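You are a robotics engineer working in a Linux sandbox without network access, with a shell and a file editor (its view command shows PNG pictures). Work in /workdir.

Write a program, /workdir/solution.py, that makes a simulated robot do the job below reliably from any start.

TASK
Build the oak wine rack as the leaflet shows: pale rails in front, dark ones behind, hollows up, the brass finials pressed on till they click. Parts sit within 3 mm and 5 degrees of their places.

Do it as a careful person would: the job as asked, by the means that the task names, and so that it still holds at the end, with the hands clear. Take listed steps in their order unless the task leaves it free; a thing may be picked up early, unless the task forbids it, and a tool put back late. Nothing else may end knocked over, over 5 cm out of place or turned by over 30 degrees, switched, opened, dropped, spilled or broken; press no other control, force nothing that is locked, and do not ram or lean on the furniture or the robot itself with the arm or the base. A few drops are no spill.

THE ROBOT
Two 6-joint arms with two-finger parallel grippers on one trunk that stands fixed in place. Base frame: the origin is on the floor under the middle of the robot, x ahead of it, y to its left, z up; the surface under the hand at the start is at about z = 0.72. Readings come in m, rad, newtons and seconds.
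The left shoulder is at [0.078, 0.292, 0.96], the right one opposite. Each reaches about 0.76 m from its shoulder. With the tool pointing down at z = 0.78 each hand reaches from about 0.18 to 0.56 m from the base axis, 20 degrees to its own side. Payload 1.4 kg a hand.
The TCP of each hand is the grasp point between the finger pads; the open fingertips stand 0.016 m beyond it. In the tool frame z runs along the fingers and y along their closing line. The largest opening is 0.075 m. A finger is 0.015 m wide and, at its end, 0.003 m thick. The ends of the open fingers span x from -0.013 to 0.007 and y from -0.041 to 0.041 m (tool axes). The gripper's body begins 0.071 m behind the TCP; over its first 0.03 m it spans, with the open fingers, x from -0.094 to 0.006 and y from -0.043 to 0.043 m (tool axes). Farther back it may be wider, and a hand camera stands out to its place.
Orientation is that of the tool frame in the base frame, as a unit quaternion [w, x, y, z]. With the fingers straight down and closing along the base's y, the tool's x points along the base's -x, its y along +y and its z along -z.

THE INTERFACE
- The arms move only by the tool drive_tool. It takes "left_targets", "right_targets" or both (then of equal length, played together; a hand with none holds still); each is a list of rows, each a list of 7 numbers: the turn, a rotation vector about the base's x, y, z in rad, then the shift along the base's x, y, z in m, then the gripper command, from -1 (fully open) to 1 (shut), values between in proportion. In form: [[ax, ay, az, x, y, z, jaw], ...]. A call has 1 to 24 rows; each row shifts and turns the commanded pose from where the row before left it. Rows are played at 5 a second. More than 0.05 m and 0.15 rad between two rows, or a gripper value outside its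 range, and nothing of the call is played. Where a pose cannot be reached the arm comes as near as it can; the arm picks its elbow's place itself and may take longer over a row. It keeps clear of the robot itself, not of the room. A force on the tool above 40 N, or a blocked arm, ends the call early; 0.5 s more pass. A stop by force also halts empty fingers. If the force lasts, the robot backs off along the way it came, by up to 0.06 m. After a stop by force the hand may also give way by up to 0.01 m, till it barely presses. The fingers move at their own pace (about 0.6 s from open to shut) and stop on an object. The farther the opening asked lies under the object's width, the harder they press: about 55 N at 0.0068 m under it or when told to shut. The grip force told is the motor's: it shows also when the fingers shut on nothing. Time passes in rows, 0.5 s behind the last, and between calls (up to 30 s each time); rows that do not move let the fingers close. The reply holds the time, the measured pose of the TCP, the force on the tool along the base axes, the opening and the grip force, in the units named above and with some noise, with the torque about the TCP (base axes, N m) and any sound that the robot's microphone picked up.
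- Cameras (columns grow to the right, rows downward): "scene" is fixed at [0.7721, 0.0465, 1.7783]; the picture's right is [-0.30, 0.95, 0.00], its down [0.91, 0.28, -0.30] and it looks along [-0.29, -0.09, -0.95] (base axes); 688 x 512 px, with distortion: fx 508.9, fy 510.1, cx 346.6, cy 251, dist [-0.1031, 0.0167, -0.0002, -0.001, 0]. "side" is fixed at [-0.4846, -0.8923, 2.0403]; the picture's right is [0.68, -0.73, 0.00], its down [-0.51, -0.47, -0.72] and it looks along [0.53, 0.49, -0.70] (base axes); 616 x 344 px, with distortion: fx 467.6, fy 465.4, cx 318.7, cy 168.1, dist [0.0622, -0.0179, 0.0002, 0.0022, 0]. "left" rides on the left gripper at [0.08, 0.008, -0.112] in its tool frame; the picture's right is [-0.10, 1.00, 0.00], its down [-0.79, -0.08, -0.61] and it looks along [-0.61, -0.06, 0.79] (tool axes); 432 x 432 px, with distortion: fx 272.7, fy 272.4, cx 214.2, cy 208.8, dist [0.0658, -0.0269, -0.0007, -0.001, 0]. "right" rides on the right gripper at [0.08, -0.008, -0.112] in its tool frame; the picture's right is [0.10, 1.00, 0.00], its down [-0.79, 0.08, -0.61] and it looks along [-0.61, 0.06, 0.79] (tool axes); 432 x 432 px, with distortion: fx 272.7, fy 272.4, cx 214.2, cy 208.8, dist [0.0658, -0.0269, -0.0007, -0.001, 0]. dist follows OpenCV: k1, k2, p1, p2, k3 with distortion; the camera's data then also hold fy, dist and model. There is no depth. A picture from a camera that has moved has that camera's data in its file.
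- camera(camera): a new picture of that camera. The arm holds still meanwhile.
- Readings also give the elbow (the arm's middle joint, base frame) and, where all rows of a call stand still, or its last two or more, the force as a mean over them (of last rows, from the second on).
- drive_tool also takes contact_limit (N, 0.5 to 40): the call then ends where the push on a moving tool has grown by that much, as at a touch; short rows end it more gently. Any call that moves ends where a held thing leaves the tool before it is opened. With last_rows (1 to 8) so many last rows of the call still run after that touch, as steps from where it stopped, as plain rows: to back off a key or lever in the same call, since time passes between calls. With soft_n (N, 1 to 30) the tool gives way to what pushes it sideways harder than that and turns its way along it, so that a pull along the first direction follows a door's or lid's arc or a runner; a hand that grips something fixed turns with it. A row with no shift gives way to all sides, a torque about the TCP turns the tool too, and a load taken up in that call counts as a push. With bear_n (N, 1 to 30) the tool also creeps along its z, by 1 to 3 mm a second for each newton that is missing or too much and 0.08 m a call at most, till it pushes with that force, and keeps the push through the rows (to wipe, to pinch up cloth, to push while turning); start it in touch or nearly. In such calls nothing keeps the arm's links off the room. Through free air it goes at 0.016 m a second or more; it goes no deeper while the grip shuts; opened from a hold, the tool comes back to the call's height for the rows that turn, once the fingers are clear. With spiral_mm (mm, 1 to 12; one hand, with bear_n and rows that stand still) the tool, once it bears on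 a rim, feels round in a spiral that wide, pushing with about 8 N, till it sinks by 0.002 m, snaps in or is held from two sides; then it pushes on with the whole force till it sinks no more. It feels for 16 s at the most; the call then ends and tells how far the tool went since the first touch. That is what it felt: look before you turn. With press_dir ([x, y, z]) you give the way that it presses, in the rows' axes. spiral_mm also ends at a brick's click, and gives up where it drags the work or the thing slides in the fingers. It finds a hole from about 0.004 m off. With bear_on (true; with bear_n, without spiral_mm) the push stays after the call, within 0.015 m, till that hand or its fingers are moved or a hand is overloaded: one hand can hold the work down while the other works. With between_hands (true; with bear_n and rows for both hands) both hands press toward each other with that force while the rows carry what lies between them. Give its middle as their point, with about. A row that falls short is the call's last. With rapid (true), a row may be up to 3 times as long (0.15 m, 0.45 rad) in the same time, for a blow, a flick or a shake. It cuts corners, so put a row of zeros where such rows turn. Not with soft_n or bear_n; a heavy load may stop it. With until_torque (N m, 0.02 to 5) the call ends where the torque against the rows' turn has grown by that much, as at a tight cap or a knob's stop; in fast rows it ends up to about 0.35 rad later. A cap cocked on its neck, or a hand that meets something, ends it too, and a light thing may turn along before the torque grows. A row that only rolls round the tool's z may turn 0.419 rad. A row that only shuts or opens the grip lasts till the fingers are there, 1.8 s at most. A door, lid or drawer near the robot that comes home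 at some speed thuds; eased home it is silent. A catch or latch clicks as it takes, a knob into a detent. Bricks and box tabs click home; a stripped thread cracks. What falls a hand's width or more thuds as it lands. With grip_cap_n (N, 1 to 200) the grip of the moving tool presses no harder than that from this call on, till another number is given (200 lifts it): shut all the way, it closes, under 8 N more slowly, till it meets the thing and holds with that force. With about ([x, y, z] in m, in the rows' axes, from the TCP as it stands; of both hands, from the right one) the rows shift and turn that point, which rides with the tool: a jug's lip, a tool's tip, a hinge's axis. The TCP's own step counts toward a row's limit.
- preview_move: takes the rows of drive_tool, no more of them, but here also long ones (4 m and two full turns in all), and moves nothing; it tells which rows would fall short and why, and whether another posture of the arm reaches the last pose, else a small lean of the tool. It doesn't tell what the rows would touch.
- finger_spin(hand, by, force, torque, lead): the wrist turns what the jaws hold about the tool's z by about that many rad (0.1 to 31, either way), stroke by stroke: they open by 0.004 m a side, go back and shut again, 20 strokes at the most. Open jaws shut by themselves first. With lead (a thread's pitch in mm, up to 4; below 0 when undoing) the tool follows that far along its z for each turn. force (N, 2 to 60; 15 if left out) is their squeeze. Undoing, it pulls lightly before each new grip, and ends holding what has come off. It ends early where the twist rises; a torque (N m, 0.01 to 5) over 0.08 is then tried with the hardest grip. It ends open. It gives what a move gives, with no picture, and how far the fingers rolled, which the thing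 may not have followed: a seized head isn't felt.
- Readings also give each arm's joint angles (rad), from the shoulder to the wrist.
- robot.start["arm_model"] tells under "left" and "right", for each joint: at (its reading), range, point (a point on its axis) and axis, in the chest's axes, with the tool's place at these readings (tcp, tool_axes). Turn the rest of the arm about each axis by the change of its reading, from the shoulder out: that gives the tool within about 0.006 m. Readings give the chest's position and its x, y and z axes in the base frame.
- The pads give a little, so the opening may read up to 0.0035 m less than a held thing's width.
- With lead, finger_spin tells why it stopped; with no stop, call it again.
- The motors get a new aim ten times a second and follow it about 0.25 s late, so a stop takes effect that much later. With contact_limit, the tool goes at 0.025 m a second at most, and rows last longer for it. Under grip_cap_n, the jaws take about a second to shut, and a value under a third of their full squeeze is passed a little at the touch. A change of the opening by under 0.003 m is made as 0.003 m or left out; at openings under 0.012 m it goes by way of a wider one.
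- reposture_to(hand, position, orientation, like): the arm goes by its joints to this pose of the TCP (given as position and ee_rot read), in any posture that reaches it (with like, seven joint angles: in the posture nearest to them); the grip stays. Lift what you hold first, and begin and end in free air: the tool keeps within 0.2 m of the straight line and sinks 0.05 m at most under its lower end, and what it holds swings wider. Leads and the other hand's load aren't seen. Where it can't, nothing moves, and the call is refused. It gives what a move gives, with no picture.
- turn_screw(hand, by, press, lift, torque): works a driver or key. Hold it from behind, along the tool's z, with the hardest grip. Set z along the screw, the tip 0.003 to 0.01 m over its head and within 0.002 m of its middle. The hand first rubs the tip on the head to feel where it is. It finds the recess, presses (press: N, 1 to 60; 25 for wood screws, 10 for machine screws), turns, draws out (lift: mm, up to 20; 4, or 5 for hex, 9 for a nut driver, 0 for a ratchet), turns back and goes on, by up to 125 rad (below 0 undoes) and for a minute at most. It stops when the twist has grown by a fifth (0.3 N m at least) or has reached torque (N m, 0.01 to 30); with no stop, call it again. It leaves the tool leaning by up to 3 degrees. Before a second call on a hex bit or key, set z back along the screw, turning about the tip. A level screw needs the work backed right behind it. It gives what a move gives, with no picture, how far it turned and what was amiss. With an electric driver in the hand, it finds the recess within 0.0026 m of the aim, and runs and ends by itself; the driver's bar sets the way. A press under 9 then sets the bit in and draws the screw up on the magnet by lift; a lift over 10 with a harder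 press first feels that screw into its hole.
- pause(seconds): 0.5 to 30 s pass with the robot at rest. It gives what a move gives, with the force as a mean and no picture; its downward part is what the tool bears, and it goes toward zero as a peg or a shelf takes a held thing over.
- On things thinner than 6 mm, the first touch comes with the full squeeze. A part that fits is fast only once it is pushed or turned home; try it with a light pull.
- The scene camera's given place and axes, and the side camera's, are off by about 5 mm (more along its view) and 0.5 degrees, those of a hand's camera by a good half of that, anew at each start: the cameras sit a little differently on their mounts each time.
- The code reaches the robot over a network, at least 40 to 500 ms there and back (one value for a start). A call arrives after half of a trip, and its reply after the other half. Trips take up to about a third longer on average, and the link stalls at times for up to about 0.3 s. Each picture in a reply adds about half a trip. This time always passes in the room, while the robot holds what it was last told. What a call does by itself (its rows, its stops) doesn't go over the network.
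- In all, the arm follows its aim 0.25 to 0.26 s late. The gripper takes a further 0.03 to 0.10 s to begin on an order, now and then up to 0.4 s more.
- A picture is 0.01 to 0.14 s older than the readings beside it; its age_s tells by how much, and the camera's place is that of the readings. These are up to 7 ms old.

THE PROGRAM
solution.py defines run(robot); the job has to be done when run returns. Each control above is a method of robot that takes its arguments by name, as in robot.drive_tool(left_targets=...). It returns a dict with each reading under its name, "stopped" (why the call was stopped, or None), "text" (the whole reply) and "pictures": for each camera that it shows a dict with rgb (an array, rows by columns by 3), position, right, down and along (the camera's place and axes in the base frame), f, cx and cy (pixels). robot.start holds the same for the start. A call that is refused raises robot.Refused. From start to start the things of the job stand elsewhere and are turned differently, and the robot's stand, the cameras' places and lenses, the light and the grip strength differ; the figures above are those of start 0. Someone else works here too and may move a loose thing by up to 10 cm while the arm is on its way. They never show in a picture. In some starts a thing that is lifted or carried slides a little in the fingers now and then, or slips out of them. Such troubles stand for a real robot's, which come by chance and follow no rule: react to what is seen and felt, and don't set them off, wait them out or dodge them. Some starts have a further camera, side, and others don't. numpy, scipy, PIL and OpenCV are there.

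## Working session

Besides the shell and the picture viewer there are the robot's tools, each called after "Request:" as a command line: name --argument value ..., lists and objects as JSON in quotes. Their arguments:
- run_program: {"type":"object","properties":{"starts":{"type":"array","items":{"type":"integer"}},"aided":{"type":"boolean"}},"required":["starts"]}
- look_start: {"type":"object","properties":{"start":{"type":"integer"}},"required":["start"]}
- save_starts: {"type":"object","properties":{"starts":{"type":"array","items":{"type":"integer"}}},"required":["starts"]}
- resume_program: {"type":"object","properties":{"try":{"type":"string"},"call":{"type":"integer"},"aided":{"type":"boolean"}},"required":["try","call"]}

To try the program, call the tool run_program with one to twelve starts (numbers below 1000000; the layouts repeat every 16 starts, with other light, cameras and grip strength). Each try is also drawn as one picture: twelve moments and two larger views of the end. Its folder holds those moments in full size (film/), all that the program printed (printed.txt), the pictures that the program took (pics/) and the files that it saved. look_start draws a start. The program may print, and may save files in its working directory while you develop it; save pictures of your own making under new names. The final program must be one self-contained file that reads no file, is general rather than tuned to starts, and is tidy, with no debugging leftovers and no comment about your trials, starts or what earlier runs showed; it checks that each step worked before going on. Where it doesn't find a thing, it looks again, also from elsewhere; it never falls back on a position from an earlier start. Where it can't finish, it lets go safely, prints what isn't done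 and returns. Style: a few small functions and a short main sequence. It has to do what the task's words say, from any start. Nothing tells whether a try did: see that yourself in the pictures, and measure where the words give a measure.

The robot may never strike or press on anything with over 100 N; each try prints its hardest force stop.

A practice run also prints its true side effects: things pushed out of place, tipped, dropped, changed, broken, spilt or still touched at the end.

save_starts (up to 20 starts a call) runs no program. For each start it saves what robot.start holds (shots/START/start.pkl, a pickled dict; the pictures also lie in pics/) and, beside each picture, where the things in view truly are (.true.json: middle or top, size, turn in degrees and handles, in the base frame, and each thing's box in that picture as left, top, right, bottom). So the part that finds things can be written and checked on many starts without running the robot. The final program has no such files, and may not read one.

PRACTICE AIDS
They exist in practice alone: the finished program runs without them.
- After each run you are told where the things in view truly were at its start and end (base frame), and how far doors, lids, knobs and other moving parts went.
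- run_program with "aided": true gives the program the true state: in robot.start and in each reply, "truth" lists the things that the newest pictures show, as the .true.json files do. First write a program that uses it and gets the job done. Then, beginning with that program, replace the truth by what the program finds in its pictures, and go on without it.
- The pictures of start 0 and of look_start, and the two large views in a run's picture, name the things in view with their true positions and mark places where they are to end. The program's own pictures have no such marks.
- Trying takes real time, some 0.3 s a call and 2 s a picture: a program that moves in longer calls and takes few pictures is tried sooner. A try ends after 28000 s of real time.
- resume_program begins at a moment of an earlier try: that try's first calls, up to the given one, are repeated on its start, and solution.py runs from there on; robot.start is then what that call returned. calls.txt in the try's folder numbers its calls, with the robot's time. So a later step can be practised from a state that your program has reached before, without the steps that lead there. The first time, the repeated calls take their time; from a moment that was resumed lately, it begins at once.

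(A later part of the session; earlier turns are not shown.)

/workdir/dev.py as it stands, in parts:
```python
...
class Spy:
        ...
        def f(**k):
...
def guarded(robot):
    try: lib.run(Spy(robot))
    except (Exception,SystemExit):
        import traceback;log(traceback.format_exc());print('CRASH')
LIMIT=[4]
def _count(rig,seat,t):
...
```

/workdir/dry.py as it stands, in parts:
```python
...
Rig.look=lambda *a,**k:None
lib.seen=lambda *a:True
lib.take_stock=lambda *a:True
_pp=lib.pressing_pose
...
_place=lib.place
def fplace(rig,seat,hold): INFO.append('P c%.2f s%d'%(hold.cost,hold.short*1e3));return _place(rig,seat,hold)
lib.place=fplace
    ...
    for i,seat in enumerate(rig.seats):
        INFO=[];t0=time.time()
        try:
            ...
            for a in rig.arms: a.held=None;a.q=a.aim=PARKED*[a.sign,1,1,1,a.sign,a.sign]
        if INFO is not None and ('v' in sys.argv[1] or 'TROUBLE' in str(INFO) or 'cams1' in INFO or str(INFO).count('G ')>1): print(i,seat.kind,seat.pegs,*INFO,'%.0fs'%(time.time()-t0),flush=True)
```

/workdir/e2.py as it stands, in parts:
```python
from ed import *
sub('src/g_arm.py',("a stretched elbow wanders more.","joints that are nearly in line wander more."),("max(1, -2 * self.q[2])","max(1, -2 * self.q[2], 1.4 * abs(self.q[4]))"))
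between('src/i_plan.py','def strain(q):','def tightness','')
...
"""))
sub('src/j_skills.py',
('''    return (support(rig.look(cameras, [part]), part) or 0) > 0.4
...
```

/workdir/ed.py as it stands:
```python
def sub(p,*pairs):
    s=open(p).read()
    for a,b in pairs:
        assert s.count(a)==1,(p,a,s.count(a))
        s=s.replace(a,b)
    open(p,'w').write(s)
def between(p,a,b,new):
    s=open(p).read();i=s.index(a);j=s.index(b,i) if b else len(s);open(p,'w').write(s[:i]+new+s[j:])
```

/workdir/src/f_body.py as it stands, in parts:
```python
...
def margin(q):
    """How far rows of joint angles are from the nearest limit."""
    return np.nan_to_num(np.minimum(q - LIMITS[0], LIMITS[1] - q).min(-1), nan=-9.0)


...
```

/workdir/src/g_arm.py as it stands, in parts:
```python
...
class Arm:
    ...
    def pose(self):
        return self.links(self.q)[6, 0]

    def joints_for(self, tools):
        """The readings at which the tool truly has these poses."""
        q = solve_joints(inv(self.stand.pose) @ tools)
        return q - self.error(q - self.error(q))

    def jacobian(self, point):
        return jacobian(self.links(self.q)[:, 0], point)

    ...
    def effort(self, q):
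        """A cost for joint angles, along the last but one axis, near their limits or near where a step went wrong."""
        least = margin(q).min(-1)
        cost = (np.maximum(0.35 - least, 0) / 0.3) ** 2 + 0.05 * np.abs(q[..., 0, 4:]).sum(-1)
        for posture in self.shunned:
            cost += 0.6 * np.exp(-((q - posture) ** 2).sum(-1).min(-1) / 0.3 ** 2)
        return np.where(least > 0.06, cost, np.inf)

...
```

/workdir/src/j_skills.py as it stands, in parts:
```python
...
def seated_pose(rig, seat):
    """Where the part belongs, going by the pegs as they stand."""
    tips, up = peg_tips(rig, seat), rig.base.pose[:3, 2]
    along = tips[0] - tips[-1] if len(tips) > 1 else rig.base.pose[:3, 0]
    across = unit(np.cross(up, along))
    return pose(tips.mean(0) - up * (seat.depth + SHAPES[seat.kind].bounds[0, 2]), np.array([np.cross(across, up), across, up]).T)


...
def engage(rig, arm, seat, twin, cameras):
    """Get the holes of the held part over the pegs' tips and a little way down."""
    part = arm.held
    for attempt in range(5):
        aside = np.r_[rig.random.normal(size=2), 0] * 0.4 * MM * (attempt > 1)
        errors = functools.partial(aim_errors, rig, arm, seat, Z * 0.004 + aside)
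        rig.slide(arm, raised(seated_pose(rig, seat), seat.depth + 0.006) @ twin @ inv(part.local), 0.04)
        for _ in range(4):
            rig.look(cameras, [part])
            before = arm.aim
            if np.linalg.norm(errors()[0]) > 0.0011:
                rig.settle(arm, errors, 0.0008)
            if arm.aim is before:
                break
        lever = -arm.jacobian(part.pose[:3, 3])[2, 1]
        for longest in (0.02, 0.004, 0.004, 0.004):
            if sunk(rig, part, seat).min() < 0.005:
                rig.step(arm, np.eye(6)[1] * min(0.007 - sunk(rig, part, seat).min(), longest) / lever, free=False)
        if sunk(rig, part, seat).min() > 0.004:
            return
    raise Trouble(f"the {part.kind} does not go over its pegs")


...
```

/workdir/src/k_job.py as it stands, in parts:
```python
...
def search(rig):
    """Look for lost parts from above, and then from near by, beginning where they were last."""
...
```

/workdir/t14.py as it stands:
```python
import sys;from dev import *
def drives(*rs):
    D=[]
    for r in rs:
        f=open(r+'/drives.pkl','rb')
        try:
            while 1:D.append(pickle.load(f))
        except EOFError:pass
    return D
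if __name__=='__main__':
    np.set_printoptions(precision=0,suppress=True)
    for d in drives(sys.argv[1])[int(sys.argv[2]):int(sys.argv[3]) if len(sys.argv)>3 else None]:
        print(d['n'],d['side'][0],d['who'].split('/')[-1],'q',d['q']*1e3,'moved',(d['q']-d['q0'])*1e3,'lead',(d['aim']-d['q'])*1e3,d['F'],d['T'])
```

```bash
cd /workdir && cat > t30.py <<'E'
import sys,glob
from dev import *
from t14 import drives
for who in ('step/settle','step/engage'):
  D=[d for r in glob.glob('runs/018_*')+glob.glob('runs/014_*') for d in drives(r) if d['who'].startswith(who) and d['q0'][2]>-0.9 and not (r.endswith('t2') and d['n']>800) and not (r.endswith('13') and d['n']>575)]
  lead=np.array([d['aim0']-d['q0'] for d in D])*1e3;mv=np.array([d['q']-d['q0'] for d in D])*1e3;un=np.array([np.abs(d['aim']-d['aim0'])<1e-9 for d in D])
  print(who,len(D))
  for j in range(6):
    L=LAG[j]*1e3;E=np.array([-9,-1.6,-1.1,-.7,-.3,.3,.7,1.1,1.6,9])*L
    print('J%d'%(j+1),*['%5.1f+-%3.1f(%3d)'%(mv[m,j].mean(),mv[m,j].std(),m.sum()) if (m:=un[:,j]&(lead[:,j]>a)&(lead[:,j]<=b)).any() else ' '*15 for a,b in zip(E,E[1:])])
E
python3 t30.py
```

```text
step/settle 777
J1  -1.0+-1.0( 25)  -0.7+-1.0( 59)  -0.6+-1.0( 86)  -0.4+-0.9( 92)  -0.0+-0.9(117)   0.2+-1.0( 95)   0.3+-0.9(122)   0.6+-0.9( 70)   1.2+-1.3( 25)
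J2  -4.8+-3.2( 10)  -2.2+-2.6( 71)  -1.3+-2.2(101)  -1.0+-1.7( 40)   0.5+-2.5( 49)   0.7+-1.5(154)   2.2+-2.4( 99)   2.5+-3.0( 18)   8.0+-3.3(  2)
J3  -2.2+-6.0( 36)  -3.8+-8.7( 31)  -1.8+-3.2( 59)   0.1+-3.6( 88)   0.6+-4.1(120)   1.3+-3.5( 94)   1.9+-5.4( 82)   2.9+-5.1( 47)   5.9+-7.7( 46)
J4  -4.4+-4.7( 58)  -2.3+-4.9( 50)  -1.7+-3.2( 48)  -1.9+-3.9( 58)  -0.7+-3.6( 60)   1.0+-4.2( 23)   4.3+-6.4( 13)   5.0+-5.0( 15)   6.9+-7.2( 10)
J5  -2.4+-2.7(  3)  -2.6+-2.5( 35)  -0.9+-1.6(100)  -0.2+-1.3(120)   0.0+-1.1( 65)   0.4+-1.5( 83)   0.9+-1.7( 76)   2.2+-2.4( 29)   3.0+-2.7( 13)
J6  -1.0+-1.4( 39)  -0.8+-1.6( 57)  -0.6+-1.4( 38)  -0.5+-1.5( 47)   0.6+-1.7( 39)   0.2+-1.2( 30)   0.5+-1.5( 50)   1.2+-1.6( 42)   2.2+-2.6( 22)
step/engage 237
J1  -0.5+-1.2(  3)  -0.5+-1.1( 17)  -0.7+-1.4( 28)  -0.2+-0.9( 55)  -0.1+-1.1( 44)  -0.1+-0.8( 40)   0.2+-0.8( 38)   0.5+-0.6(  9)   2.0+-0.8(  3)
J2                                                                                                                                                
J3  -5.6+-7.0( 10)   1.1+-7.3( 16)   0.8+-6.5( 25)   0.1+-2.6( 31)  -0.0+-5.1( 49)   2.7+-5.2( 39)   2.9+-5.7( 25)   6.1+-5.9( 16)   1.9+-9.8( 26)
J4  -9.4+-7.2( 35)  -6.6+-3.5( 21)  -5.3+-6.0( 32)  -1.8+-4.3( 32)  -2.9+-3.7( 43)  -2.4+-5.1( 23)  -2.8+-4.6( 17)  -1.5+-3.7( 21)   2.2+-4.4( 13)
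J5  -9.9+-0.0(  1)  -3.3+-7.9( 10)  -1.1+-2.1( 24)  -0.3+-1.4( 50)  -0.3+-1.3( 46)   0.2+-1.3( 57)   0.7+-1.7( 34)  -0.5+-3.3( 10)  -0.8+-6.0(  5)
J6  -2.4+-2.6( 27)  -1.2+-2.0( 29)  -0.6+-1.7( 35)  -0.5+-1.6( 22)  -0.3+-1.2( 19)   0.2+-1.2( 29)   0.9+-1.6( 27)   1.4+-1.9( 32)   2.5+-2.9( 17)
```

```bash
cd /workdir && cat > t31.py <<'E'
import sys,glob
from dev import *
from t14 import drives
for r in sys.argv[1:]:
    out=[];n=0
    for d in drives(r):
        if d['who']=='slide/slide/engage': n+=1;k=d['held'];q=d['q'][2]
        if d['who'] in('slide/slide/place',) or n and d['who'].endswith(('recover','get_clear')): out.append('%s%d'%(k[0] if k!='pale rail' else 'r',n)+('(%.2f)'%q if n>1 else ''));n=0
    print(r,*out)
E
python3 t31.py runs/018_*; grep -h "look#" runs/018_start*/log.txt | python3 -c "
import sys,re,numpy as np
for l in sys.stdin:
    m=re.search(r'\| (\S+( rail)?) (\S+) d\[([^\]]*)\]',l)
    if m:
        d=np.array(m.group(4).split(),float)
        if np.abs(d[:3]).max()>4 or np.abs(d[3:5]).max()>45: print(l.split(']')[0],m.group(1),m.group(3),d)
"
```

```text
runs/018_start13 d1 r1 p1 p1 p1 p1 d1 r1 p1 p1 p1 p1 d1 r2(-0.38)
runs/018_start2 d1 r1 p1 p1 p1 p1 d1 r1 p1 p1 p1 p1 d1 d1 r1 t1 t1 f1
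runs/018_start3 d3(-0.75) r1 p1 p1 p1 p1 d1 r1 p1 p1 p1 p1 d1 r1 t1 t1 f1 f1 f4(-0.75) f1 f1
runs/018_start30 d1 r1 p1
runs/018_start5 d1 r2(-0.40) p1 p1 p1 p1 d1 r1 p1 p1 p1 p1 d1 r1 t1 t1 f1 f1 f1 f1
runs/018_start9 d1 r1 p1 p1 p1 p1 d6(0.22) r1 p1 p1 p1 p1 d1 r1 t1 t1 f1 f1 f1 f1
 look#14 ['left', 'right', 'scene' dark rail 0.87 [-7.82  3.44 -1.98 -0.75 12.82 -0.75]
 look#70 ['right', 'left' dark rail 0.86 [  0.32   6.03  -2.48 -10.11  16.97  13.25]
 look#107 ['left' post 0.94 [ -3.8   -2.18  -4.66 -16.5   36.51  -0.33]
 look#108 ['left', 'right' post 0.85 [  5.12   1.26   5.14  -0.13 -26.96   4.67]
 look#78 ['left', 'right' dark rail 0.88 [  1.65  -4.92  -9.74 -96.9   48.81 -32.05]
 look#195 ['right', 'left' finial 0.77 [  7.42   0.63  11.62   4.06 130.23  -1.  ]
 look#196 ['right', 'left' finial 0.66 [  5.29  -0.35  -6.7  -10.7   47.14   0.37]
 look#198 ['right', 'left' finial 0.67 [  -6.55   -0.51   -6.81    2.32 -174.78   -4.19]
 look#200 ['right', 'left' finial 0.62 [  4.39  -0.25  -1.83 -13.57 -24.13  -2.12]
 look#223 ['right' finial 0.91 [-1.19  4.02  0.    0.03 -0.04  3.75]
 look#64 ['right' post 0.69 [-0.79  1.07  6.2  -1.24  4.98 -0.44]
 look#68 ['right', 'left' post 0.92 [ -1.52  -0.55  -2.24  16.08 -46.54   1.06]
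 look#183 ['right', 'left' finial 0.54 [ 0.32 -0.76 -1.27  5.24 70.25 -0.55]
 look#191 ['right', 'left' finial 0.62 [ -0.75   0.16  -6.48 -30.48 109.13   0.46]
 look#33 ['left', 'right' post 0.84 [-4.58  0.54 -0.85 -0.73  1.19 -1.93]
 look#74 ['left', 'right', 'scene' dark rail 0.7 [ -7.32   4.19  -4.     0.14  10.16 -14.74]
 look#77 ['left', 'right' dark rail 0.66 [  2.16  -1.91   7.21   0.23 -18.68  -2.02]
 look#78 ['left', 'right' dark rail 0.71 [-2.9   0.28 -5.87  7.18 14.61 -7.29]
 look#80 ['left', 'right' dark rail 0.7 [  2.94   0.17   7.02  -1.23 -24.15  -2.05]
 look#81 ['left', 'right' dark rail 0.68 [ -7.8    1.55 -10.27   6.06  27.66  -1.49]
```

```bash
cd /workdir && cat > e3.py <<'E'
from ed import *
sub('src/g_arm.py',('''        """A cost for joint angles, along the last but one axis, near their limits or near where a step went wrong."""
        least = margin(q).min(-1)
        cost = (np.maximum(0.35 - least, 0) / 0.3) ** 2 + 0.05 * np.abs(q[..., 0, 4:]).sum(-1)
''','''        """A cost for rows of joint angles near a limit, a stretched and unsteady elbow, or where a step went wrong."""
        least, stretch = margin(q).min(-1), np.maximum(-0.75 - q[..., 2].min(-1), 0)
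        cost = (np.maximum(0.35 - least, 0) / 0.3) ** 2 + (stretch / 0.2) ** 2 + 0.05 * np.abs(q[..., 0, 4:]).sum(-1)
'''))
sub('src/j_skills.py',('''        lever = -arm.jacobian(part.pose[:3, 3])[2, 1]
''','''        arm.aim = arm.q + 0.3 * (arm.aim - arm.q)
        lever = -arm.jacobian(part.pose[:3, 3])[2, 1]
'''))
sub('dry.py',("def fplace(rig,seat,hold): INFO.append('P c%.2f s%d'%(hold.cost,hold.short*1e3));","def fplace(rig,seat,hold): INFO.append('P c%.2f s%d J3 %.2f'%(hold.cost,hold.short*1e3,hold.arm.joints_for(seated_pose(rig,seat)@hold.tool)[2]));"),
("lib.seen=lambda *a:True","lib.seen=lambda *a:True\nlib.push_down=lambda rig,*a:setattr(rig,'snapped',True)"),
("INFO=[];t0=time.time()","INFO=[];t0=time.time();rig.snapped=False"),
("or str(INFO).count('G ')>1)","or str(INFO).count('G ')>1 or 'WEAK' in str(INFO) or 'J3 -0.9' in str(INFO) or 'J3 -1' in str(INFO))"))
E
python3 e3.py; (timeout 570 python3 dry.py l 2 9 14 > v/d1.txt 2>&1 &  timeout 570 python3 dry.py l 13 3 7 > v/d2.txt 2>&1; wait); cat v/d1.txt v/d2.txt | cut -c1-250
```

```text
== 2 [0.57 0.01 0.74]
0 dark rail [0, 1] 2 G r p[90  0  9] z[-0.8  0.  -0.6] y[-0. -1. -0.] c0.25 s0 3 2 G l p[ 0 -4  4] z[ 0.5  0.6 -0.6] y[0.  0.7 0.7] c0.83 s0 P c0.73 s30 J3 -0.32 2 cams2 10s
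6 dark rail [0, 1] 4 G r p[90  0  9] z[-0.8  0.  -0.6] y[-0. -1. -0.] c0.26 s0 3 2 G l p[ 0 -4  4] z[ 0.5  0.6 -0.6] y[0.  0.7 0.7] c0.17 s0 P c0.07 s0 J3 -0.35 2 cams2 8s
12 dark rail [0, 1] 3 G r p[90  0  9] z[-0.8  0.  -0.6] y[-0. -1. -0.] c0.27 s0 5 2 G l p[ 0 -4  4] z[ 0.6  0.6 -0.6] y[0.  0.7 0.7] c0.18 s0 P c0.08 s0 J3 -0.47 3 cams2 5s
16 finial [0] 2 3 G l p[10  0 -1] z[-1.  0. -0.] y[-0. -1. -0.] c0.43 s0 P c0.16 s0 J3 0.27 3 cams2 press l give [  0  -7  -5 -11  -9   0] z[ 0.3 -0.9 -0.2] WEAK 3 9s
17 finial [1] G r p[10  0 -1] z[-1.  0. -0.] y[-0. -1. -0.] c0.39 s0 P c0.15 s0 J3 0.24 2 cams2 press r give [  0  -7  -5 -12   8   0] z[ 0.3  0.9 -0.2] WEAK 2 6s
19 finial [3] 2 G l p[-10   0  -1] z[1. 0. 0.] y[-0. -1. -0.] c0.41 s0 PUTDOWN 2 G l p[10  0 -1] z[-1.  0. -0.] y[-0. -1. -0.] c0.46 s0 P c0.08 s0 J3 0.31 4 cams2 press r give [ 0 -6 -4 -7  0  0] z[ 0.4  0.1 -0.9] 3 30s
== 9 [ 0.47 -0.04  0.74]
12 dark rail [0, 1] 2 G r p[90  0  9] z[ 0.  0. -1.] y[-0. -1. -0.] c0.34 s0 5 2 G l p[90  0  9] z[-1.   0.  -0.3] y[-0. -1. -0.] c0.67 s0 P c0.22 s0 J3 -0.38 3 cams2 9s
19 finial [3] 3 G l p[-10   0  -1] z[1. 0. 0.] y[-0. -1. -0.] c0.41 s0 PUTDOWN 2 2 G l p[10  0 -1] z[-1.  0. -0.] y[-0. -1. -0.] c0.45 s0 P c0.09 s0 J3 0.33 3 cams2 press r give [ 0 -4 -3 -3  0  0] z[ 0.3  0.1 -1. ] 2 41s
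== 14 [0.42 0.01 0.74]
12 dark rail [0, 1] 3 G r p[0 0 9] z[ 0.6  0.  -0.8] y[0. 1. 0.] c0.41 s0 3 2 G l p[90  0  9] z[-0.8  0.  -0.6] y[0. 1. 0.] c0.58 s0 2 P c0.13 s0 J3 -0.20 3 3 cams2 15s
16 finial [0] 2 3 G l p[ 9  0 -3] z[-1.   0.   0.3] y[0. 1. 0.] c0.61 s0 PUTDOWN 6 3 2 G r p[10  0 -1] z[-1.  0. -0.] y[-0. -1. -0.] c0.42 s0 P c0.14 s0 J3 0.35 3 cams2 press l give [ 0 -6 -4 -7  0  0] z[ 0.4 -0.1 -0.9] 2 65s
17 finial [1] G r p[ 9  0 -3] z[-1.   0.   0.3] y[0. 1. 0.] c0.59 s0 PUTDOWN 4 4 4 G l p[10  0 -1] z[-1.  0. -0.] y[-0. -1. -0.] c0.41 s0 P c0.14 s0 J3 0.41 4 cams2 press r give [ 0 -6 -4 -8  2  0] z[ 0.3  0.4 -0.9] 3 57s
18 finial [2] G l p[11  0 -6] z[-0.9  0.   0.4] y[0. 1. 0.] c0.39 s0 PUTDOWN 3 3 G l p[-9  0  1] z[ 1.   0.  -0.3] y[0. 1. 0.] c0.64 s0 P c0.08 s0 J3 1.04 4 cams2 press l give [ 0 -4 -3 -1  0  0] z[ 0.2 -0.1 -1. ] 4 51s
== 13 [0.52 0.06 0.74]
0 dark rail [0, 1] 2 G l p[90  0  9] z[-0.8  0.  -0.6] y[-0. -1. -0.] c0.32 s0 3 2 G r p[ 0 -4  4] z[-0.5  0.6 -0.6] y[-0.  -0.7 -0.7] c0.82 s0 2 P c0.72 s30 J3 -0.28 2 cams2 12s
6 dark rail [0, 1] 2 2 G l p[90  0  9] z[-0.8  0.  -0.6] y[-0. -1. -0.] c0.32 s0 3 2 G r p[ 0 -4  4] z[-0.5  0.6 -0.6] y[-0.  -0.7 -0.7] c0.16 s0 3 P c0.06 s0 J3 -0.31 2 cams2 6s
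12 dark rail [0, 1] 3 G r p[90  0  9] z[-0.7  0.  -0.7] y[-0. -1. -0.] c0.35 s0 4 G l p[ 0 -4  4] z[ 0.3  0.7 -0.7] y[-0.  -0.7 -0.7] c0.31 s0 3 P c0.21 s0 J3 -0.04 2 cams2 9s
16 finial [0] 2 2 G l p[10  0 -1] z[-1.  0. -0.] y[-0. -1. -0.] c0.39 s0 P c0.16 s0 J3 0.55 2 cams2 press l give [  0  -7  -5 -13   2   1] z[ 0.6 -0.1 -0.8] WEAK 2 9s
17 finial [1] 2 G r p[10  0 -1] z[-1.  0. -0.] y[0. 1. 0.] c0.40 s0 PUTDOWN 2 2 G r p[10  0 -1] z[-1.  0. -0.] y[-0. -1. -0.] c0.45 s0 P c0.15 s0 J3 0.41 3 cams2 press r give [  0  -7  -5 -15  -2  -1] z[ 0.7  0.2 -0.7] WEAK 2 24s
19 finial [3] G r p[10  0  5] z[-0.9  0.  -0.5] y[0. 1. 0.] c0.45 s0 P c0.32 s0 J3 -0.00 2 cams1 press r give [ 0 -5 -4 -5  0  0] z[ 0.3  0.2 -0.9] 3 4s
== 3 [ 0.52 -0.14  0.74]
0 dark rail [0, 1] 2 G r p[90  0  9] z[-0.8  0.  -0.6] y[-0. -1. -0.] c0.28 s0 2 G l p[ 0 -4  4] z[ 0.6  0.6 -0.6] y[0.  0.7 0.7] c0.82 s0 P c0.72 s30 J3 -0.64 2 cams2 8s
6 dark rail [0, 1] 3 G r p[90  0  9] z[-0.8  0.  -0.6] y[-0. -1. -0.] c0.40 s0 2 2 G l p[ 0 -4  4] z[ 0.6  0.6 -0.6] y[0.  0.7 0.7] c0.22 s0 2 P c0.12 s0 J3 -0.66 3 cams2 9s
12 dark rail [0, 1] 2 4 G r p[90  0  9] z[-0.7  0.  -0.7] y[-0. -1. -0.] c0.35 s0 4 2 G l p[0 6 0] z[-0.4 -0.9  0. ] y[0. 0. 1.] c0.20 s0 3 P c0.10 s0 J3 -0.38 2 cams2 5s
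16 finial [0] 4 G r p[10  0 -1] z[-1.  0. -0.] y[-0. -1. -0.] c0.53 s0 P c0.16 s0 J3 0.31 4 cams2 press r give [  0  -7  -5 -11  -9   0] z[ 0.8 -0.5 -0.2] WEAK 3 9s
== 7 [0.47 0.06 0.74]
12 dark rail [0, 1] 2 G r p[90  0  9] z[ 0.  0. -1.] y[-0. -1. -0.] c0.35 s0 2 2 G l p[-90  -4   4] z[ 0.8  0.4 -0.4] y[0.  0.7 0.7] c1.20 s0 P c0.65 s20 J3 0.35 3 2 cams2 12s
17 finial [1] G r p[9 0 0] z[-1.   0.  -0.1] y[-0. -1. -0.] c0.73 s0 P c0.10 s0 J3 0.49 3 cams2 press r give [  0  -7  -5 -12  -3  -1] z[ 0.6  0.2 -0.8] WEAK 3 8s
18 finial [2] 2 G l p[10  0 -1] z[-1.  0. -0.] y[0. 1. 0.] c0.39 s0 PUTDOWN 2 2 G l p[-9  0  0] z[ 1.   0.  -0.1] y[0. 1. 0.] c0.57 s0 P c0.13 s0 J3 1.08 3 cams2 press l give [ 0 -4 -3 -1  0  0] z[ 0.2 -0.1 -1. ] 2 43s
```

```bash
cd /workdir && cat > full_dev.py <<'E'
import sys;sys.path.insert(0,'/workdir')
from dev import *
def run(robot): guarded(robot)
E
cp full_dev.py solution.py; sed -i 's/^LIMIT=\[4\]/LIMIT=[7]/' dev.py; df -h /workdir | tail -1; du -sh runs/018_start2 runs; free -m
```

```text
/dev/vda        252G  8.4G   73G  11% /
971M	runs/018_start2
5.9G	runs
               total        used        free      shared  buff/cache   available
Mem:            3984         368        3559          13         294        3616
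Swap:              0           0           0
```

Request:
run_program --starts '[18,29,46,32,33,36,39,43]' --aided true

```text
start 18: the program ran to its end; ended at 1524 s after 894 calls; force stops 0; side effects: none; picture: runs/021_start18/film.png
truly, at the start (base frame, m): pale neck rail middle [0.55, 0.19, 0.75], turned 0.0 degrees; dark bottle rail middle [0.55, -0.17, 0.75], turned 0.0 degrees; turned post middle [0.65, 0.362, 0.793], turned -90.0 degrees; turned post middle [0.588, 0.362, 0.793], turned -90.0 degrees; turned post middle [0.526, 0.362, 0.793], turned -90.0 degrees; turned post middle [0.464, 0.362, 0.793], turned -90.0 degrees; pale neck rail middle [0.55, 0.246, 0.75], turned 0.0 degrees; dark bottle rail middle [0.55, -0.226, 0.75], turned 0.0 degrees; turned post middle [0.65, -0.342, 0.793], turned -90.0 degrees; turned post middle [0.588, -0.342, 0.793], turned -90.0 degrees; turned post middle [0.526, -0.342, 0.793], turned -90.0 degrees; turned post middle [0.464, -0.342, 0.793], turned -90.0 degrees; pale neck rail middle [0.55, 0.302, 0.75], turned 0.0 degrees; dark bottle rail middle [0.55, -0.282, 0.75], turned 0.0 degrees; side tie middle [0.407, 0.12, 0.751], turned 0.0 degrees; side tie middle [0.407, -0.1, 0.751], turned 0.0 degrees
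truly, at the end (base frame, m): pale neck rail middle [0.49, 0.01, 0.766], turned -90.0 degrees; dark bottle rail middle [0.65, 0.01, 0.766], turned 90.0 degrees; turned post middle [0.49, 0.12, 0.925], turned -118.0 degrees; turned post middle [0.65, 0.12, 0.925], turned -103.0 degrees; turned post middle [0.49, 0.12, 0.833], turned -123.0 degrees; turned post middle [0.65, 0.12, 0.833], turned -119.0 degrees; pale neck rail middle [0.49, 0.01, 0.858], turned -90.0 degrees; dark bottle rail middle [0.65, 0.01, 0.858], turned 90.0 degrees; turned post middle [0.49, -0.1, 0.925], turned -75.0 degrees; turned post middle [0.65, -0.1, 0.925], turned -75.0 degrees; turned post middle [0.49, -0.1, 0.833], turned -58.0 degrees; turned post middle [0.65, -0.1, 0.833], turned -59.0 degrees; pale neck rail middle [0.489, 0.011, 0.95], turned -90.0 degrees; dark bottle rail middle [0.65, 0.01, 0.95], turned 90.0 degrees; side tie middle [0.57, 0.12, 0.966], turned 90.0 degrees; side tie middle [0.57, -0.1, 0.966], turned -90.0 degrees
finial, tier 3: stopped in row 7 (left hand): the held thing left the tool; the commanded pose is now the measured one
finial, tier 3: the finial has not gone over its pegs
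The rack is built.

start 29: the program ran to its end; ended at 1478 s after 876 calls; force stops 0; side effects: none; picture: runs/021_start29/film.png
truly, at the start (base frame, m): pale neck rail middle [0.5, 0.24, 0.75], turned 0.0 degrees; dark bottle rail middle [0.5, -0.12, 0.75], turned 0.0 degrees; turned post middle [0.6, 0.412, 0.793], turned -90.0 degrees; turned post middle [0.538, 0.412, 0.793], turned -90.0 degrees; turned post middle [0.476, 0.412, 0.793], turned -90.0 degrees; turned post middle [0.414, 0.412, 0.793], turned -90.0 degrees; pale neck rail middle [0.5, 0.296, 0.75], turned 0.0 degrees; dark bottle rail middle [0.5, -0.176, 0.75], turned 0.0 degrees; turned post middle [0.6, -0.292, 0.793], turned -90.0 degrees; turned post middle [0.538, -0.292, 0.793], turned -90.0 degrees; turned post middle [0.476, -0.292, 0.793], turned -90.0 degrees; turned post middle [0.414, -0.292, 0.793], turned -90.0 degrees; pale neck rail middle [0.5, 0.352, 0.75], turned 0.0 degrees; dark bottle rail middle [0.5, -0.232, 0.75], turned 0.0 degrees; side tie middle [0.357, 0.17, 0.751], turned 0.0 degrees; side tie middle [0.357, -0.05, 0.751], turned 0.0 degrees
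truly, at the end (base frame, m): pale neck rail middle [0.44, 0.06, 0.766], turned -90.0 degrees; dark bottle rail middle [0.601, 0.059, 0.858], turned -90.0 degrees; turned post middle [0.441, 0.17, 0.925], turned -122.0 degrees; turned post middle [0.441, 0.169, 0.833], turned -120.0 degrees; turned post middle [0.601, 0.169, 0.833], turned -120.0 degrees; turned post middle [0.601, 0.169, 0.925], turned -119.0 degrees; pale neck rail middle [0.441, 0.059, 0.858], turned -90.0 degrees; dark bottle rail middle [0.6, 0.059, 0.766], turned -90.0 degrees; turned post middle [0.439, -0.05, 0.925], turned -59.0 degrees; turned post middle [0.601, -0.051, 0.925], turned -57.0 degrees; turned post middle [0.44, -0.05, 0.833], turned -59.0 degrees; turned post middle [0.6, -0.051, 0.833], turned -59.0 degrees; pale neck rail middle [0.44, 0.059, 0.95], turned -90.0 degrees; dark bottle rail middle [0.601, 0.06, 0.95], turned 90.0 degrees; side tie middle [0.521, 0.17, 0.966], turned 90.0 degrees; side tie middle [0.52, -0.05, 0.966], turned -90.0 degrees
dark rail, tier 1: the dark rail has not gone over its pegs
The rack is built.

start 46: the program ran to its end; ended at 1438 s after 816 calls; force stops 0; side effects: none; picture: runs/021_start46/film.png
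truly, at the start (base frame, m): pale neck rail middle [0.4, 0.19, 0.75], turned 0.0 degrees; dark bottle rail middle [0.4, -0.17, 0.75], turned 0.0 degrees; turned post middle [0.5, 0.362, 0.793], turned -90.0 degrees; turned post middle [0.438, 0.362, 0.793], turned -90.0 degrees; turned post middle [0.376, 0.362, 0.793], turned -90.0 degrees; turned post middle [0.314, 0.362, 0.793], turned -90.0 degrees; pale neck rail middle [0.4, 0.246, 0.75], turned 0.0 degrees; dark bottle rail middle [0.4, -0.226, 0.75], turned 0.0 degrees; turned post middle [0.5, -0.342, 0.793], turned -90.0 degrees; turned post middle [0.438, -0.342, 0.793], turned -90.0 degrees; turned post middle [0.376, -0.342, 0.793], turned -90.0 degrees; turned post middle [0.314, -0.342, 0.793], turned -90.0 degrees; pale neck rail middle [0.4, 0.302, 0.75], turned 0.0 degrees; dark bottle rail middle [0.4, -0.282, 0.75], turned 0.0 degrees; side tie middle [0.257, 0.12, 0.751], turned 0.0 degrees; side tie middle [0.257, -0.1, 0.751], turned 0.0 degrees
truly, at the end (base frame, m): pale neck rail middle [0.339, 0.01, 0.95], turned -90.0 degrees; dark bottle rail middle [0.5, 0.009, 0.95], turned 90.0 degrees; turned post middle [0.34, 0.12, 0.925], turned -134.0 degrees; turned post middle [0.5, 0.12, 0.925], turned -120.0 degrees; turned post middle [0.5, 0.12, 0.833], turned -135.0 degrees; turned post middle [0.34, 0.12, 0.833], turned -135.0 degrees; pale neck rail middle [0.34, 0.01, 0.766], turned -90.0 degrees; dark bottle rail middle [0.5, 0.009, 0.766], turned 90.0 degrees; turned post middle [0.34, -0.1, 0.925], turned -46.0 degrees; turned post middle [0.5, -0.1, 0.925], turned -60.0 degrees; turned post middle [0.5, -0.1, 0.833], turned -45.0 degrees; turned post middle [0.34, -0.1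, 0.833], turned -45.0 degrees; pale neck rail middle [0.34, 0.01, 0.858], turned -90.0 degrees; dark bottle rail middle [0.5, 0.01, 0.858], turned 90.0 degrees; side tie middle [0.42, 0.119, 0.966], turned 90.0 degrees; side tie middle [0.419, -0.1, 0.966], turned -90.0 degrees
The rack is built.

start 32: the program ran to its end; ended at 1429 s after 851 calls; force stops 0; side effects: none; picture: runs/021_start32/film.png
truly, at the start (base frame, m): pale neck rail middle [0.45, 0.09, 0.75], turned 0.0 degrees; dark bottle rail middle [0.45, -0.27, 0.75], turned 0.0 degrees; turned post middle [0.55, 0.262, 0.793], turned -90.0 degrees; turned post middle [0.488, 0.262, 0.793], turned -90.0 degrees; turned post middle [0.426, 0.262, 0.793], turned -90.0 degrees; turned post middle [0.364, 0.262, 0.793], turned -90.0 degrees; pale neck rail middle [0.45, 0.146, 0.75], turned 0.0 degrees; dark bottle rail middle [0.45, -0.326, 0.75], turned 0.0 degrees; turned post middle [0.55, -0.442, 0.793], turned -90.0 degrees; turned post middle [0.488, -0.442, 0.793], turned -90.0 degrees; turned post middle [0.426, -0.442, 0.793], turned -90.0 degrees; turned post middle [0.364, -0.442, 0.793], turned -90.0 degrees; pale neck rail middle [0.45, 0.202, 0.75], turned 0.0 degrees; dark bottle rail middle [0.45, -0.382, 0.75], turned 0.0 degrees; side tie middle [0.307, 0.02, 0.751], turned 0.0 degrees; side tie middle [0.307, -0.2, 0.751], turned 0.0 degrees
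truly, at the end (base frame, m): pale neck rail middle [0.389, -0.09, 0.766], turned -90.0 degrees; dark bottle rail middle [0.55, -0.09, 0.766], turned 90.0 degrees; turned post middle [0.39, 0.02, 0.925], turned -120.0 degrees; turned post middle [0.55, 0.02, 0.925], turned -106.0 degrees; turned post middle [0.39, 0.02, 0.833], turned -105.0 degrees; turned post middle [0.55, 0.02, 0.833], turned -120.0 degrees; pale neck rail middle [0.39, -0.09, 0.858], turned -90.0 degrees; dark bottle rail middle [0.55, -0.09, 0.858], turned 90.0 degrees; turned post middle [0.55, -0.2, 0.833], turned -57.0 degrees; turned post middle [0.39, -0.2, 0.833], turned -57.0 degrees; turned post middle [0.389, -0.2, 0.925], turned -60.0 degrees; turned post middle [0.549, -0.2, 0.925], turned -46.0 degrees; pale neck rail middle [0.39, -0.091, 0.95], turned -90.0 degrees; dark bottle rail middle [0.549, -0.09, 0.95], turned 90.0 degrees; side tie middle [0.47, 0.02, 0.966], turned 90.0 degrees; side tie middle [0.469, -0.2, 0.966], turned -90.0 degrees
The rack is built.

start 33: the program ran to its end; ended at 1540 s after 843 calls; force stops 0; side effects: none; picture: runs/021_start33/film.png
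truly, at the start (base frame, m): pale neck rail middle [0.5, 0.14, 0.75], turned 0.0 degrees; dark bottle rail middle [0.5, -0.22, 0.75], turned 0.0 degrees; turned post middle [0.6, 0.312, 0.793], turned -90.0 degrees; turned post middle [0.538, 0.312, 0.793], turned -90.0 degrees; turned post middle [0.476, 0.312, 0.793], turned -90.0 degrees; turned post middle [0.414, 0.312, 0.793], turned -90.0 degrees; pale neck rail middle [0.5, 0.196, 0.75], turned 0.0 degrees; dark bottle rail middle [0.5, -0.276, 0.75], turned 0.0 degrees; turned post middle [0.6, -0.392, 0.793], turned -90.0 degrees; turned post middle [0.538, -0.392, 0.793], turned -90.0 degrees; turned post middle [0.476, -0.392, 0.793], turned -90.0 degrees; turned post middle [0.414, -0.392, 0.793], turned -90.0 degrees; pale neck rail middle [0.5, 0.252, 0.75], turned 0.0 degrees; dark bottle rail middle [0.5, -0.332, 0.75], turned 0.0 degrees; side tie middle [0.357, 0.07, 0.751], turned 0.0 degrees; side tie middle [0.357, -0.15, 0.751], turned 0.0 degrees
truly, at the end (base frame, m): pale neck rail middle [0.44, -0.04, 0.766], turned -90.0 degrees; dark bottle rail middle [0.6, -0.04, 0.766], turned 90.0 degrees; turned post middle [0.44, 0.07, 0.925], turned -120.0 degrees; turned post middle [0.44, 0.07, 0.833], turned -121.0 degrees; turned post middle [0.6, 0.07, 0.925], turned -103.0 degrees; turned post middle [0.6, 0.07, 0.833], turned -104.0 degrees; pale neck rail middle [0.44, -0.04, 0.858], turned -90.0 degrees; dark bottle rail middle [0.6, -0.041, 0.858], turned 90.0 degrees; turned post middle [0.44, -0.15, 0.925], turned -59.0 degrees; turned post middle [0.6, -0.151, 0.925], turned -59.0 degrees; turned post middle [0.44, -0.15, 0.833], turned -61.0 degrees; turned post middle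 [0.6, -0.15, 0.833], turned -59.0 degrees; pale neck rail middle [0.44, -0.04, 0.95], turned -90.0 degrees; dark bottle rail middle [0.599, -0.041, 0.95], turned 90.0 degrees; side tie middle [0.52, 0.07, 0.966], turned 90.0 degrees; side tie middle [0.52, -0.15, 0.966], turned -90.0 degrees
finial, tier 3: left hand out of reach, approached as far as the arm can
The rack is built.

start 36: the program ran to its end; ended at 1402 s after 860 calls; force stops 0; side effects: none; picture: runs/021_start36/film.png
truly, at the start (base frame, m): pale neck rail middle [0.45, 0.09, 0.75], turned 0.0 degrees; dark bottle rail middle [0.45, -0.27, 0.75], turned 0.0 degrees; turned post middle [0.55, 0.262, 0.793], turned -90.0 degrees; turned post middle [0.488, 0.262, 0.793], turned -90.0 degrees; turned post middle [0.426, 0.262, 0.793], turned -90.0 degrees; turned post middle [0.364, 0.262, 0.793], turned -90.0 degrees; pale neck rail middle [0.45, 0.146, 0.75], turned 0.0 degrees; dark bottle rail middle [0.45, -0.326, 0.75], turned 0.0 degrees; turned post middle [0.55, -0.442, 0.793], turned -90.0 degrees; turned post middle [0.488, -0.442, 0.793], turned -90.0 degrees; turned post middle [0.426, -0.442, 0.793], turned -90.0 degrees; turned post middle [0.364, -0.442, 0.793], turned -90.0 degrees; pale neck rail middle [0.45, 0.202, 0.75], turned 0.0 degrees; dark bottle rail middle [0.45, -0.382, 0.75], turned 0.0 degrees; side tie middle [0.307, 0.02, 0.751], turned 0.0 degrees; side tie middle [0.307, -0.2, 0.751], turned 0.0 degrees
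truly, at the end (base frame, m): pale neck rail middle [0.389, -0.091, 0.766], turned -90.0 degrees; dark bottle rail middle [0.55, -0.091, 0.766], turned 90.0 degrees; turned post middle [0.39, 0.02, 0.925], turned -136.0 degrees; turned post middle [0.55, 0.019, 0.925], turned -121.0 degrees; turned post middle [0.39, 0.02, 0.833], turned -104.0 degrees; turned post middle [0.55, 0.02, 0.833], turned -104.0 degrees; pale neck rail middle [0.389, -0.091, 0.95], turned -90.0 degrees; dark bottle rail middle [0.55, -0.09, 0.858], turned 90.0 degrees; turned post middle [0.55, -0.201, 0.925], turned -58.0 degrees; turned post middle [0.55, -0.2, 0.833], turned -59.0 degrees; turned post middle [0.39, -0.2, 0.833], turned -59.0 degrees; turned post middle [0.39, -0.2, 0.925], turned -59.0 degrees; pale neck rail middle [0.39, -0.09, 0.858], turned -90.0 degrees; dark bottle rail middle [0.549, -0.091, 0.95], turned 90.0 degrees; side tie middle [0.47, 0.02, 0.966], turned 90.0 degrees; side tie middle [0.47, -0.2, 0.966], turned -90.0 degrees
pale rail, tier 2: the left arm is held back
The rack is built.

start 39: the program ran to its end; ended at 1639 s after 875 calls; force stops 0; side effects: none; picture: runs/021_start39/film.png
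truly, at the start (base frame, m): pale neck rail middle [0.45, 0.24, 0.75], turned 0.0 degrees; dark bottle rail middle [0.45, -0.12, 0.75], turned 0.0 degrees; turned post middle [0.55, 0.412, 0.793], turned -90.0 degrees; turned post middle [0.488, 0.412, 0.793], turned -90.0 degrees; turned post middle [0.426, 0.412, 0.793], turned -90.0 degrees; turned post middle [0.364, 0.412, 0.793], turned -90.0 degrees; pale neck rail middle [0.45, 0.296, 0.75], turned 0.0 degrees; dark bottle rail middle [0.45, -0.176, 0.75], turned 0.0 degrees; turned post middle [0.55, -0.292, 0.793], turned -90.0 degrees; turned post middle [0.488, -0.292, 0.793], turned -90.0 degrees; turned post middle [0.426, -0.292, 0.793], turned -90.0 degrees; turned post middle [0.364, -0.292, 0.793], turned -90.0 degrees; pale neck rail middle [0.45, 0.352, 0.75], turned 0.0 degrees; dark bottle rail middle [0.45, -0.232, 0.75], turned 0.0 degrees; side tie middle [0.307, 0.17, 0.751], turned 0.0 degrees; side tie middle [0.307, -0.05, 0.751], turned 0.0 degrees
truly, at the end (base frame, m): pale neck rail middle [0.39, 0.059, 0.766], turned -90.0 degrees; dark bottle rail middle [0.55, 0.06, 0.766], turned -90.0 degrees; turned post middle [0.39, 0.17, 0.833], turned -120.0 degrees; turned post middle [0.55, 0.17, 0.833], turned -119.0 degrees; turned post middle [0.55, 0.169, 0.925], turned -121.0 degrees; turned post middle [0.391, 0.169, 0.925], turned -122.0 degrees; pale neck rail middle [0.391, 0.06, 0.858], turned -90.0 degrees; dark bottle rail middle [0.55, 0.059, 0.858], turned -90.0 degrees; turned post middle [0.39, -0.05, 0.925], turned -59.0 degrees; turned post middle [0.55, -0.051, 0.925], turned -58.0 degrees; turned post middle [0.55, -0.05, 0.833], turned -58.0 degrees; turned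 post middle [0.39, -0.05, 0.833], turned -74.0 degrees; pale neck rail middle [0.391, 0.06, 0.95], turned -90.0 degrees; dark bottle rail middle [0.55, 0.059, 0.95], turned 90.0 degrees; side tie middle [0.47, 0.169, 0.966], turned 90.0 degrees; side tie middle [0.47, -0.051, 0.966], turned -91.0 degrees
finial, tier 3: the finial has not gone over its pegs
finial, tier 3: the finial is not seen where it should be
finial, tier 3: the finial has not gone over its pegs
finial, tier 3: the finial is not seen where it should be
finial, tier 3: the finial has not gone over its pegs
finial, tier 3: the finial is not seen where it should be
The rack is built.

start 43: the program ran to its end; ended at 1552 s after 941 calls; force stops 0; side effects: none; picture: runs/021_start43/film.png
truly, at the start (base frame, m): pale neck rail middle [0.55, 0.19, 0.75], turned 0.0 degrees; dark bottle rail middle [0.55, -0.17, 0.75], turned 0.0 degrees; turned post middle [0.65, 0.362, 0.793], turned -90.0 degrees; turned post middle [0.588, 0.362, 0.793], turned -90.0 degrees; turned post middle [0.526, 0.362, 0.793], turned -90.0 degrees; turned post middle [0.464, 0.362, 0.793], turned -90.0 degrees; pale neck rail middle [0.55, 0.246, 0.75], turned 0.0 degrees; dark bottle rail middle [0.55, -0.226, 0.75], turned 0.0 degrees; turned post middle [0.65, -0.342, 0.793], turned -90.0 degrees; turned post middle [0.588, -0.342, 0.793], turned -90.0 degrees; turned post middle [0.526, -0.342, 0.793], turned -90.0 degrees; turned post middle [0.464, -0.342, 0.793], turned -90.0 degrees; pale neck rail middle [0.55, 0.302, 0.75], turned 0.0 degrees; dark bottle rail middle [0.55, -0.282, 0.75], turned 0.0 degrees; side tie middle [0.407, 0.12, 0.751], turned 0.0 degrees; side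 tie middle [0.407, -0.1, 0.751], turned 0.0 degrees
truly, at the end (base frame, m): pale neck rail middle [0.49, 0.01, 0.766], turned -90.0 degrees; dark bottle rail middle [0.65, 0.011, 0.95], turned 90.0 degrees; turned post middle [0.491, 0.12, 0.925], turned -104.0 degrees; turned post middle [0.651, 0.12, 0.925], turned -105.0 degrees; turned post middle [0.49, 0.12, 0.833], turned -119.0 degrees; turned post middle [0.65, 0.12, 0.833], turned -118.0 degrees; pale neck rail middle [0.49, 0.01, 0.858], turned -90.0 degrees; dark bottle rail middle [0.651, 0.01, 0.858], turned 90.0 degrees; turned post middle [0.49, -0.1, 0.925], turned -59.0 degrees; turned post middle [0.65, -0.1, 0.925], turned -75.0 degrees; turned post middle [0.49, -0.1, 0.833], turned -75.0 degrees; turned post middle [0.65, -0.1, 0.833], turned -76.0 degrees; pale neck rail middle [0.49, 0.01, 0.95], turned -90.0 degrees; dark bottle rail middle [0.65, 0.01, 0.766], turned 90.0 degrees; side tie middle [0.57, 0.12, 0.966], turned 90.0 degrees; side tie middle [0.57, -0.1, 0.966], turned -90.0 degrees
finial, tier 3: the finial has not gone over its pegs
finial, tier 3: the finial has not gone over its pegs
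The rack is built.
```

```bash
cd /workdir; ls runs/021_start18/film; python3 -c "
import cv2;print(cv2.imread('runs/021_start18/film.png').shape)"; for s in 18 29 46 32 33 36 39 43; do echo == $s; grep -n "RECOVER\|LOSE\|HEARD\|STOP\|SHORT\|REFUSED\|put_down" runs/021_start$s/log.txt | cut -c1-200; done; python3 t31.py runs/021_*
```

```text
00_0s.png
01_80s.png
02_162s.png
03_301s.png
04_508s.png
05_634s.png
06_869s.png
07_1053s.png
08_1208s.png
09_1283s.png
10_1439s.png
11_1524s.png
(1000, 1280, 3)
== 18
634:   STOP drive_tool stopped in row 7 (left hand): the held thing left the tool; the commanded pose is now the measured one call 679
635:- RECOVER stopped in row 7 (left hand): the held thing left the tool; the commanded pose is now the measured one call 680
636:  LOSE finial [-182  246   57] tilt0 yaw129
668:- RECOVER the finial has not gone over its pegs call 712
707:   HEARD drive_tool snap call 753 F [0.1, -0.5, -0.1] [1.0, -0.3, -0.2]
757:   HEARD drive_tool snap call 802 F [2.1, -0.4, 1.5] [3.1, -0.4, 1.0]
802:   HEARD drive_tool snap call 847 F [2.8, -0.7, 2.7] [0.7, 0.0, 0.4]
844:   HEARD drive_tool snap call 891 F [1.0, -0.4, 0.2] [1.0, 2.2, 2.1]
== 29
46:  LOSE post [  11 -335   34] tilt0 yaw0
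110:- RECOVER the dark rail has not gone over its pegs call 83
708:   HEARD drive_tool snap call 746 F [0.9, 0.1, 0.3] [1.9, -0.3, -0.1]
757:   HEARD drive_tool snap call 795 F [0.8, 0.2, 0.0] [-3.3, -2.1, -1.4]
798:   HEARD drive_tool snap call 836 F [1.1, -0.5, 5.5] [1.2, 0.0, 0.6]
834:   HEARD drive_tool snap call 873 F [-0.3, 0.2, 0.3] [0.2, 0.3, 1.1]
== 46
621:   HEARD drive_tool snap call 660 F [0.7, -0.7, -0.4] [-0.3, -0.6, 0.1]
664:   HEARD drive_tool snap call 701 F [0.6, 1.1, 0.4] [2.5, 1.1, 2.6]
707:   HEARD drive_tool snap call 746 F [0.0, 0.3, 0.7] [-0.1, 0.3, 0.3]
725:- put_down
774:   HEARD drive_tool snap call 813 F [1.3, 0.2, 1.1] [-0.6, -0.6, 3.7]
== 32
33:  LOSE post [ -47 -335   34] tilt0 yaw0
668:   HEARD drive_tool snap call 693 F [1.5, -0.7, 3.2] [1.7, 0.3, 0.7]
710:   HEARD drive_tool snap call 735 F [0.8, 0.1, 0.7] [-3.8, -0.5, -0.9]
752:   HEARD drive_tool snap call 778 F [1.0, -0.4, -1.0] [2.1, -0.4, 0.1]
823:   HEARD drive_tool snap call 848 F [0.8, -0.1, -0.3] [1.4, 0.5, 3.5]
== 33
10:  LOSE pale rail [-243   89   -6] tilt90 yaw90
636:   SHORT left hand out of reach, approached as far as the arm can row 15 (row 15: the arm would meet the robot's body; short by 0.004 m and 0.017 rad) call 671
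637:- RECOVER left hand out of reach, approached as far as the arm can call 672
676:   HEARD drive_tool snap call 714 F [-1.4, 1.2, 1.6] [2.1, -1.1, 0.9]
718:   HEARD drive_tool snap call 756 F [0.6, -0.2, 0.8] [1.6, 0.1, 0.8]
765:   HEARD drive_tool snap call 803 F [-1.4, 0.5, -1.4] [0.4, -0.2, -0.3]
803:   HEARD drive_tool snap call 840 F [1.1, 0.5, -0.3] [0.1, 1.3, 4.1]
== 36
348:- RECOVER the left arm is held back call 342
686:   HEARD drive_tool snap call 716 F [3.1, -1.9, 1.5] [0.4, -0.6, 0.9]
737:   HEARD drive_tool snap call 768 F [1.4, -0.1, 0.0] [-1.4, -0.1, 0.0]
784:   HEARD drive_tool snap call 817 F [-0.3, 0.6, 2.2] [0.9, -0.5, 1.4]
824:   HEARD drive_tool snap call 857 F [0.8, -0.4, -0.4] [-1.2, -0.5, 3.5]
== 39
596:   HEARD drive_tool snap call 636 F [-1.4, -0.6, -0.5] [0.9, -0.7, 0.5]
630:- RECOVER the finial has not gone over its pegs call 671
640:- RECOVER the finial is not seen where it should be call 681
660:- RECOVER the finial has not gone over its pegs call 704
670:- RECOVER the finial is not seen where it should be call 715
689:- RECOVER the finial has not gone over its pegs call 737
699:- RECOVER the finial is not seen where it should be call 747
731:   HEARD drive_tool snap call 782 F [0.6, -0.5, 0.0] [-0.5, -0.1, -0.3]
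784:   HEARD drive_tool snap call 834 F [-1.4, -0.3, 1.3] [1.2, 0.1, 0.5]
822:   HEARD drive_tool snap call 872 F [1.7, 0.3, 0.4] [-0.5, 0.1, 3.5]
== 43
705:   HEARD drive_tool snap call 752 F [-3.0, -0.3, -1.1] [1.7, -0.8, 0.8]
734:- RECOVER the finial has not gone over its pegs call 781
758:- RECOVER the finial has not gone over its pegs call 810
788:   HEARD drive_tool snap call 845 F [-0.9, 0.0, -0.8] [2.4, 1.1, 1.9]
834:   HEARD drive_tool snap call 892 F [-0.1, 0.3, -0.4] [1.0, -0.1, 1.4]
879:   HEARD drive_tool snap call 938 F [-0.9, -0.1, -0.9] [-0.7, -0.8, -0.9]
runs/021_start18 d1 r1 p1 p1 p1 p1 d1 r1 p1 p1 p1 p1 d1 r1 t1 t1 f1 f1 f1 f1 f1
runs/021_start29 d3(-0.96) d2(-0.29) r1 p1 p1 p1 p1 d1 r1 p1 p1 p1 p1 d1 r1 t1 t1 f1 f1 f1 f1
runs/021_start32 d1 r1 p1 p1 p1 p1 d1 r1 p1 p1 p1 p1 d1 r1 t1 t1 f1 f1 f1 f1
runs/021_start33 d1 r1 p1 p1 p1 p1 d1 r1 p1 p1 p1 p1 d1 r2(-0.42) t1 t1 f1 f1 f1 f1
runs/021_start36 d1 r1 p1 p1 p1 p1 d1 r1 p1 p1 p1 p1 d1 r1 t1 t1 f1 f1 f1 f1
runs/021_start39 d1 r1 p1 p1 p1 p1 d1 r1 p1 p1 p1 p1 d1 r1 t1 t1 f1 f1 f1 f1 f1 f1 f1
runs/021_start43 d1 r2(-0.42) p1 p1 p1 p1 d1 r1 p1 p1 p1 p1 d1 r1 t1 t1 f4(-0.46) f1 f1 f1 f1 f1
runs/021_start46 d1 r1 p1 p1 p1 p1 d1 r1 p1 p1 p1 p1 d1 r1 t1 t1 f1 f1 f1 f1
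```

```bash
cd /workdir && python3 -c "
import cv2,glob;print(cv2.imread('runs/021_start18/film/11_1524s.png').shape)"
```

```text
(400, 640, 3)
```

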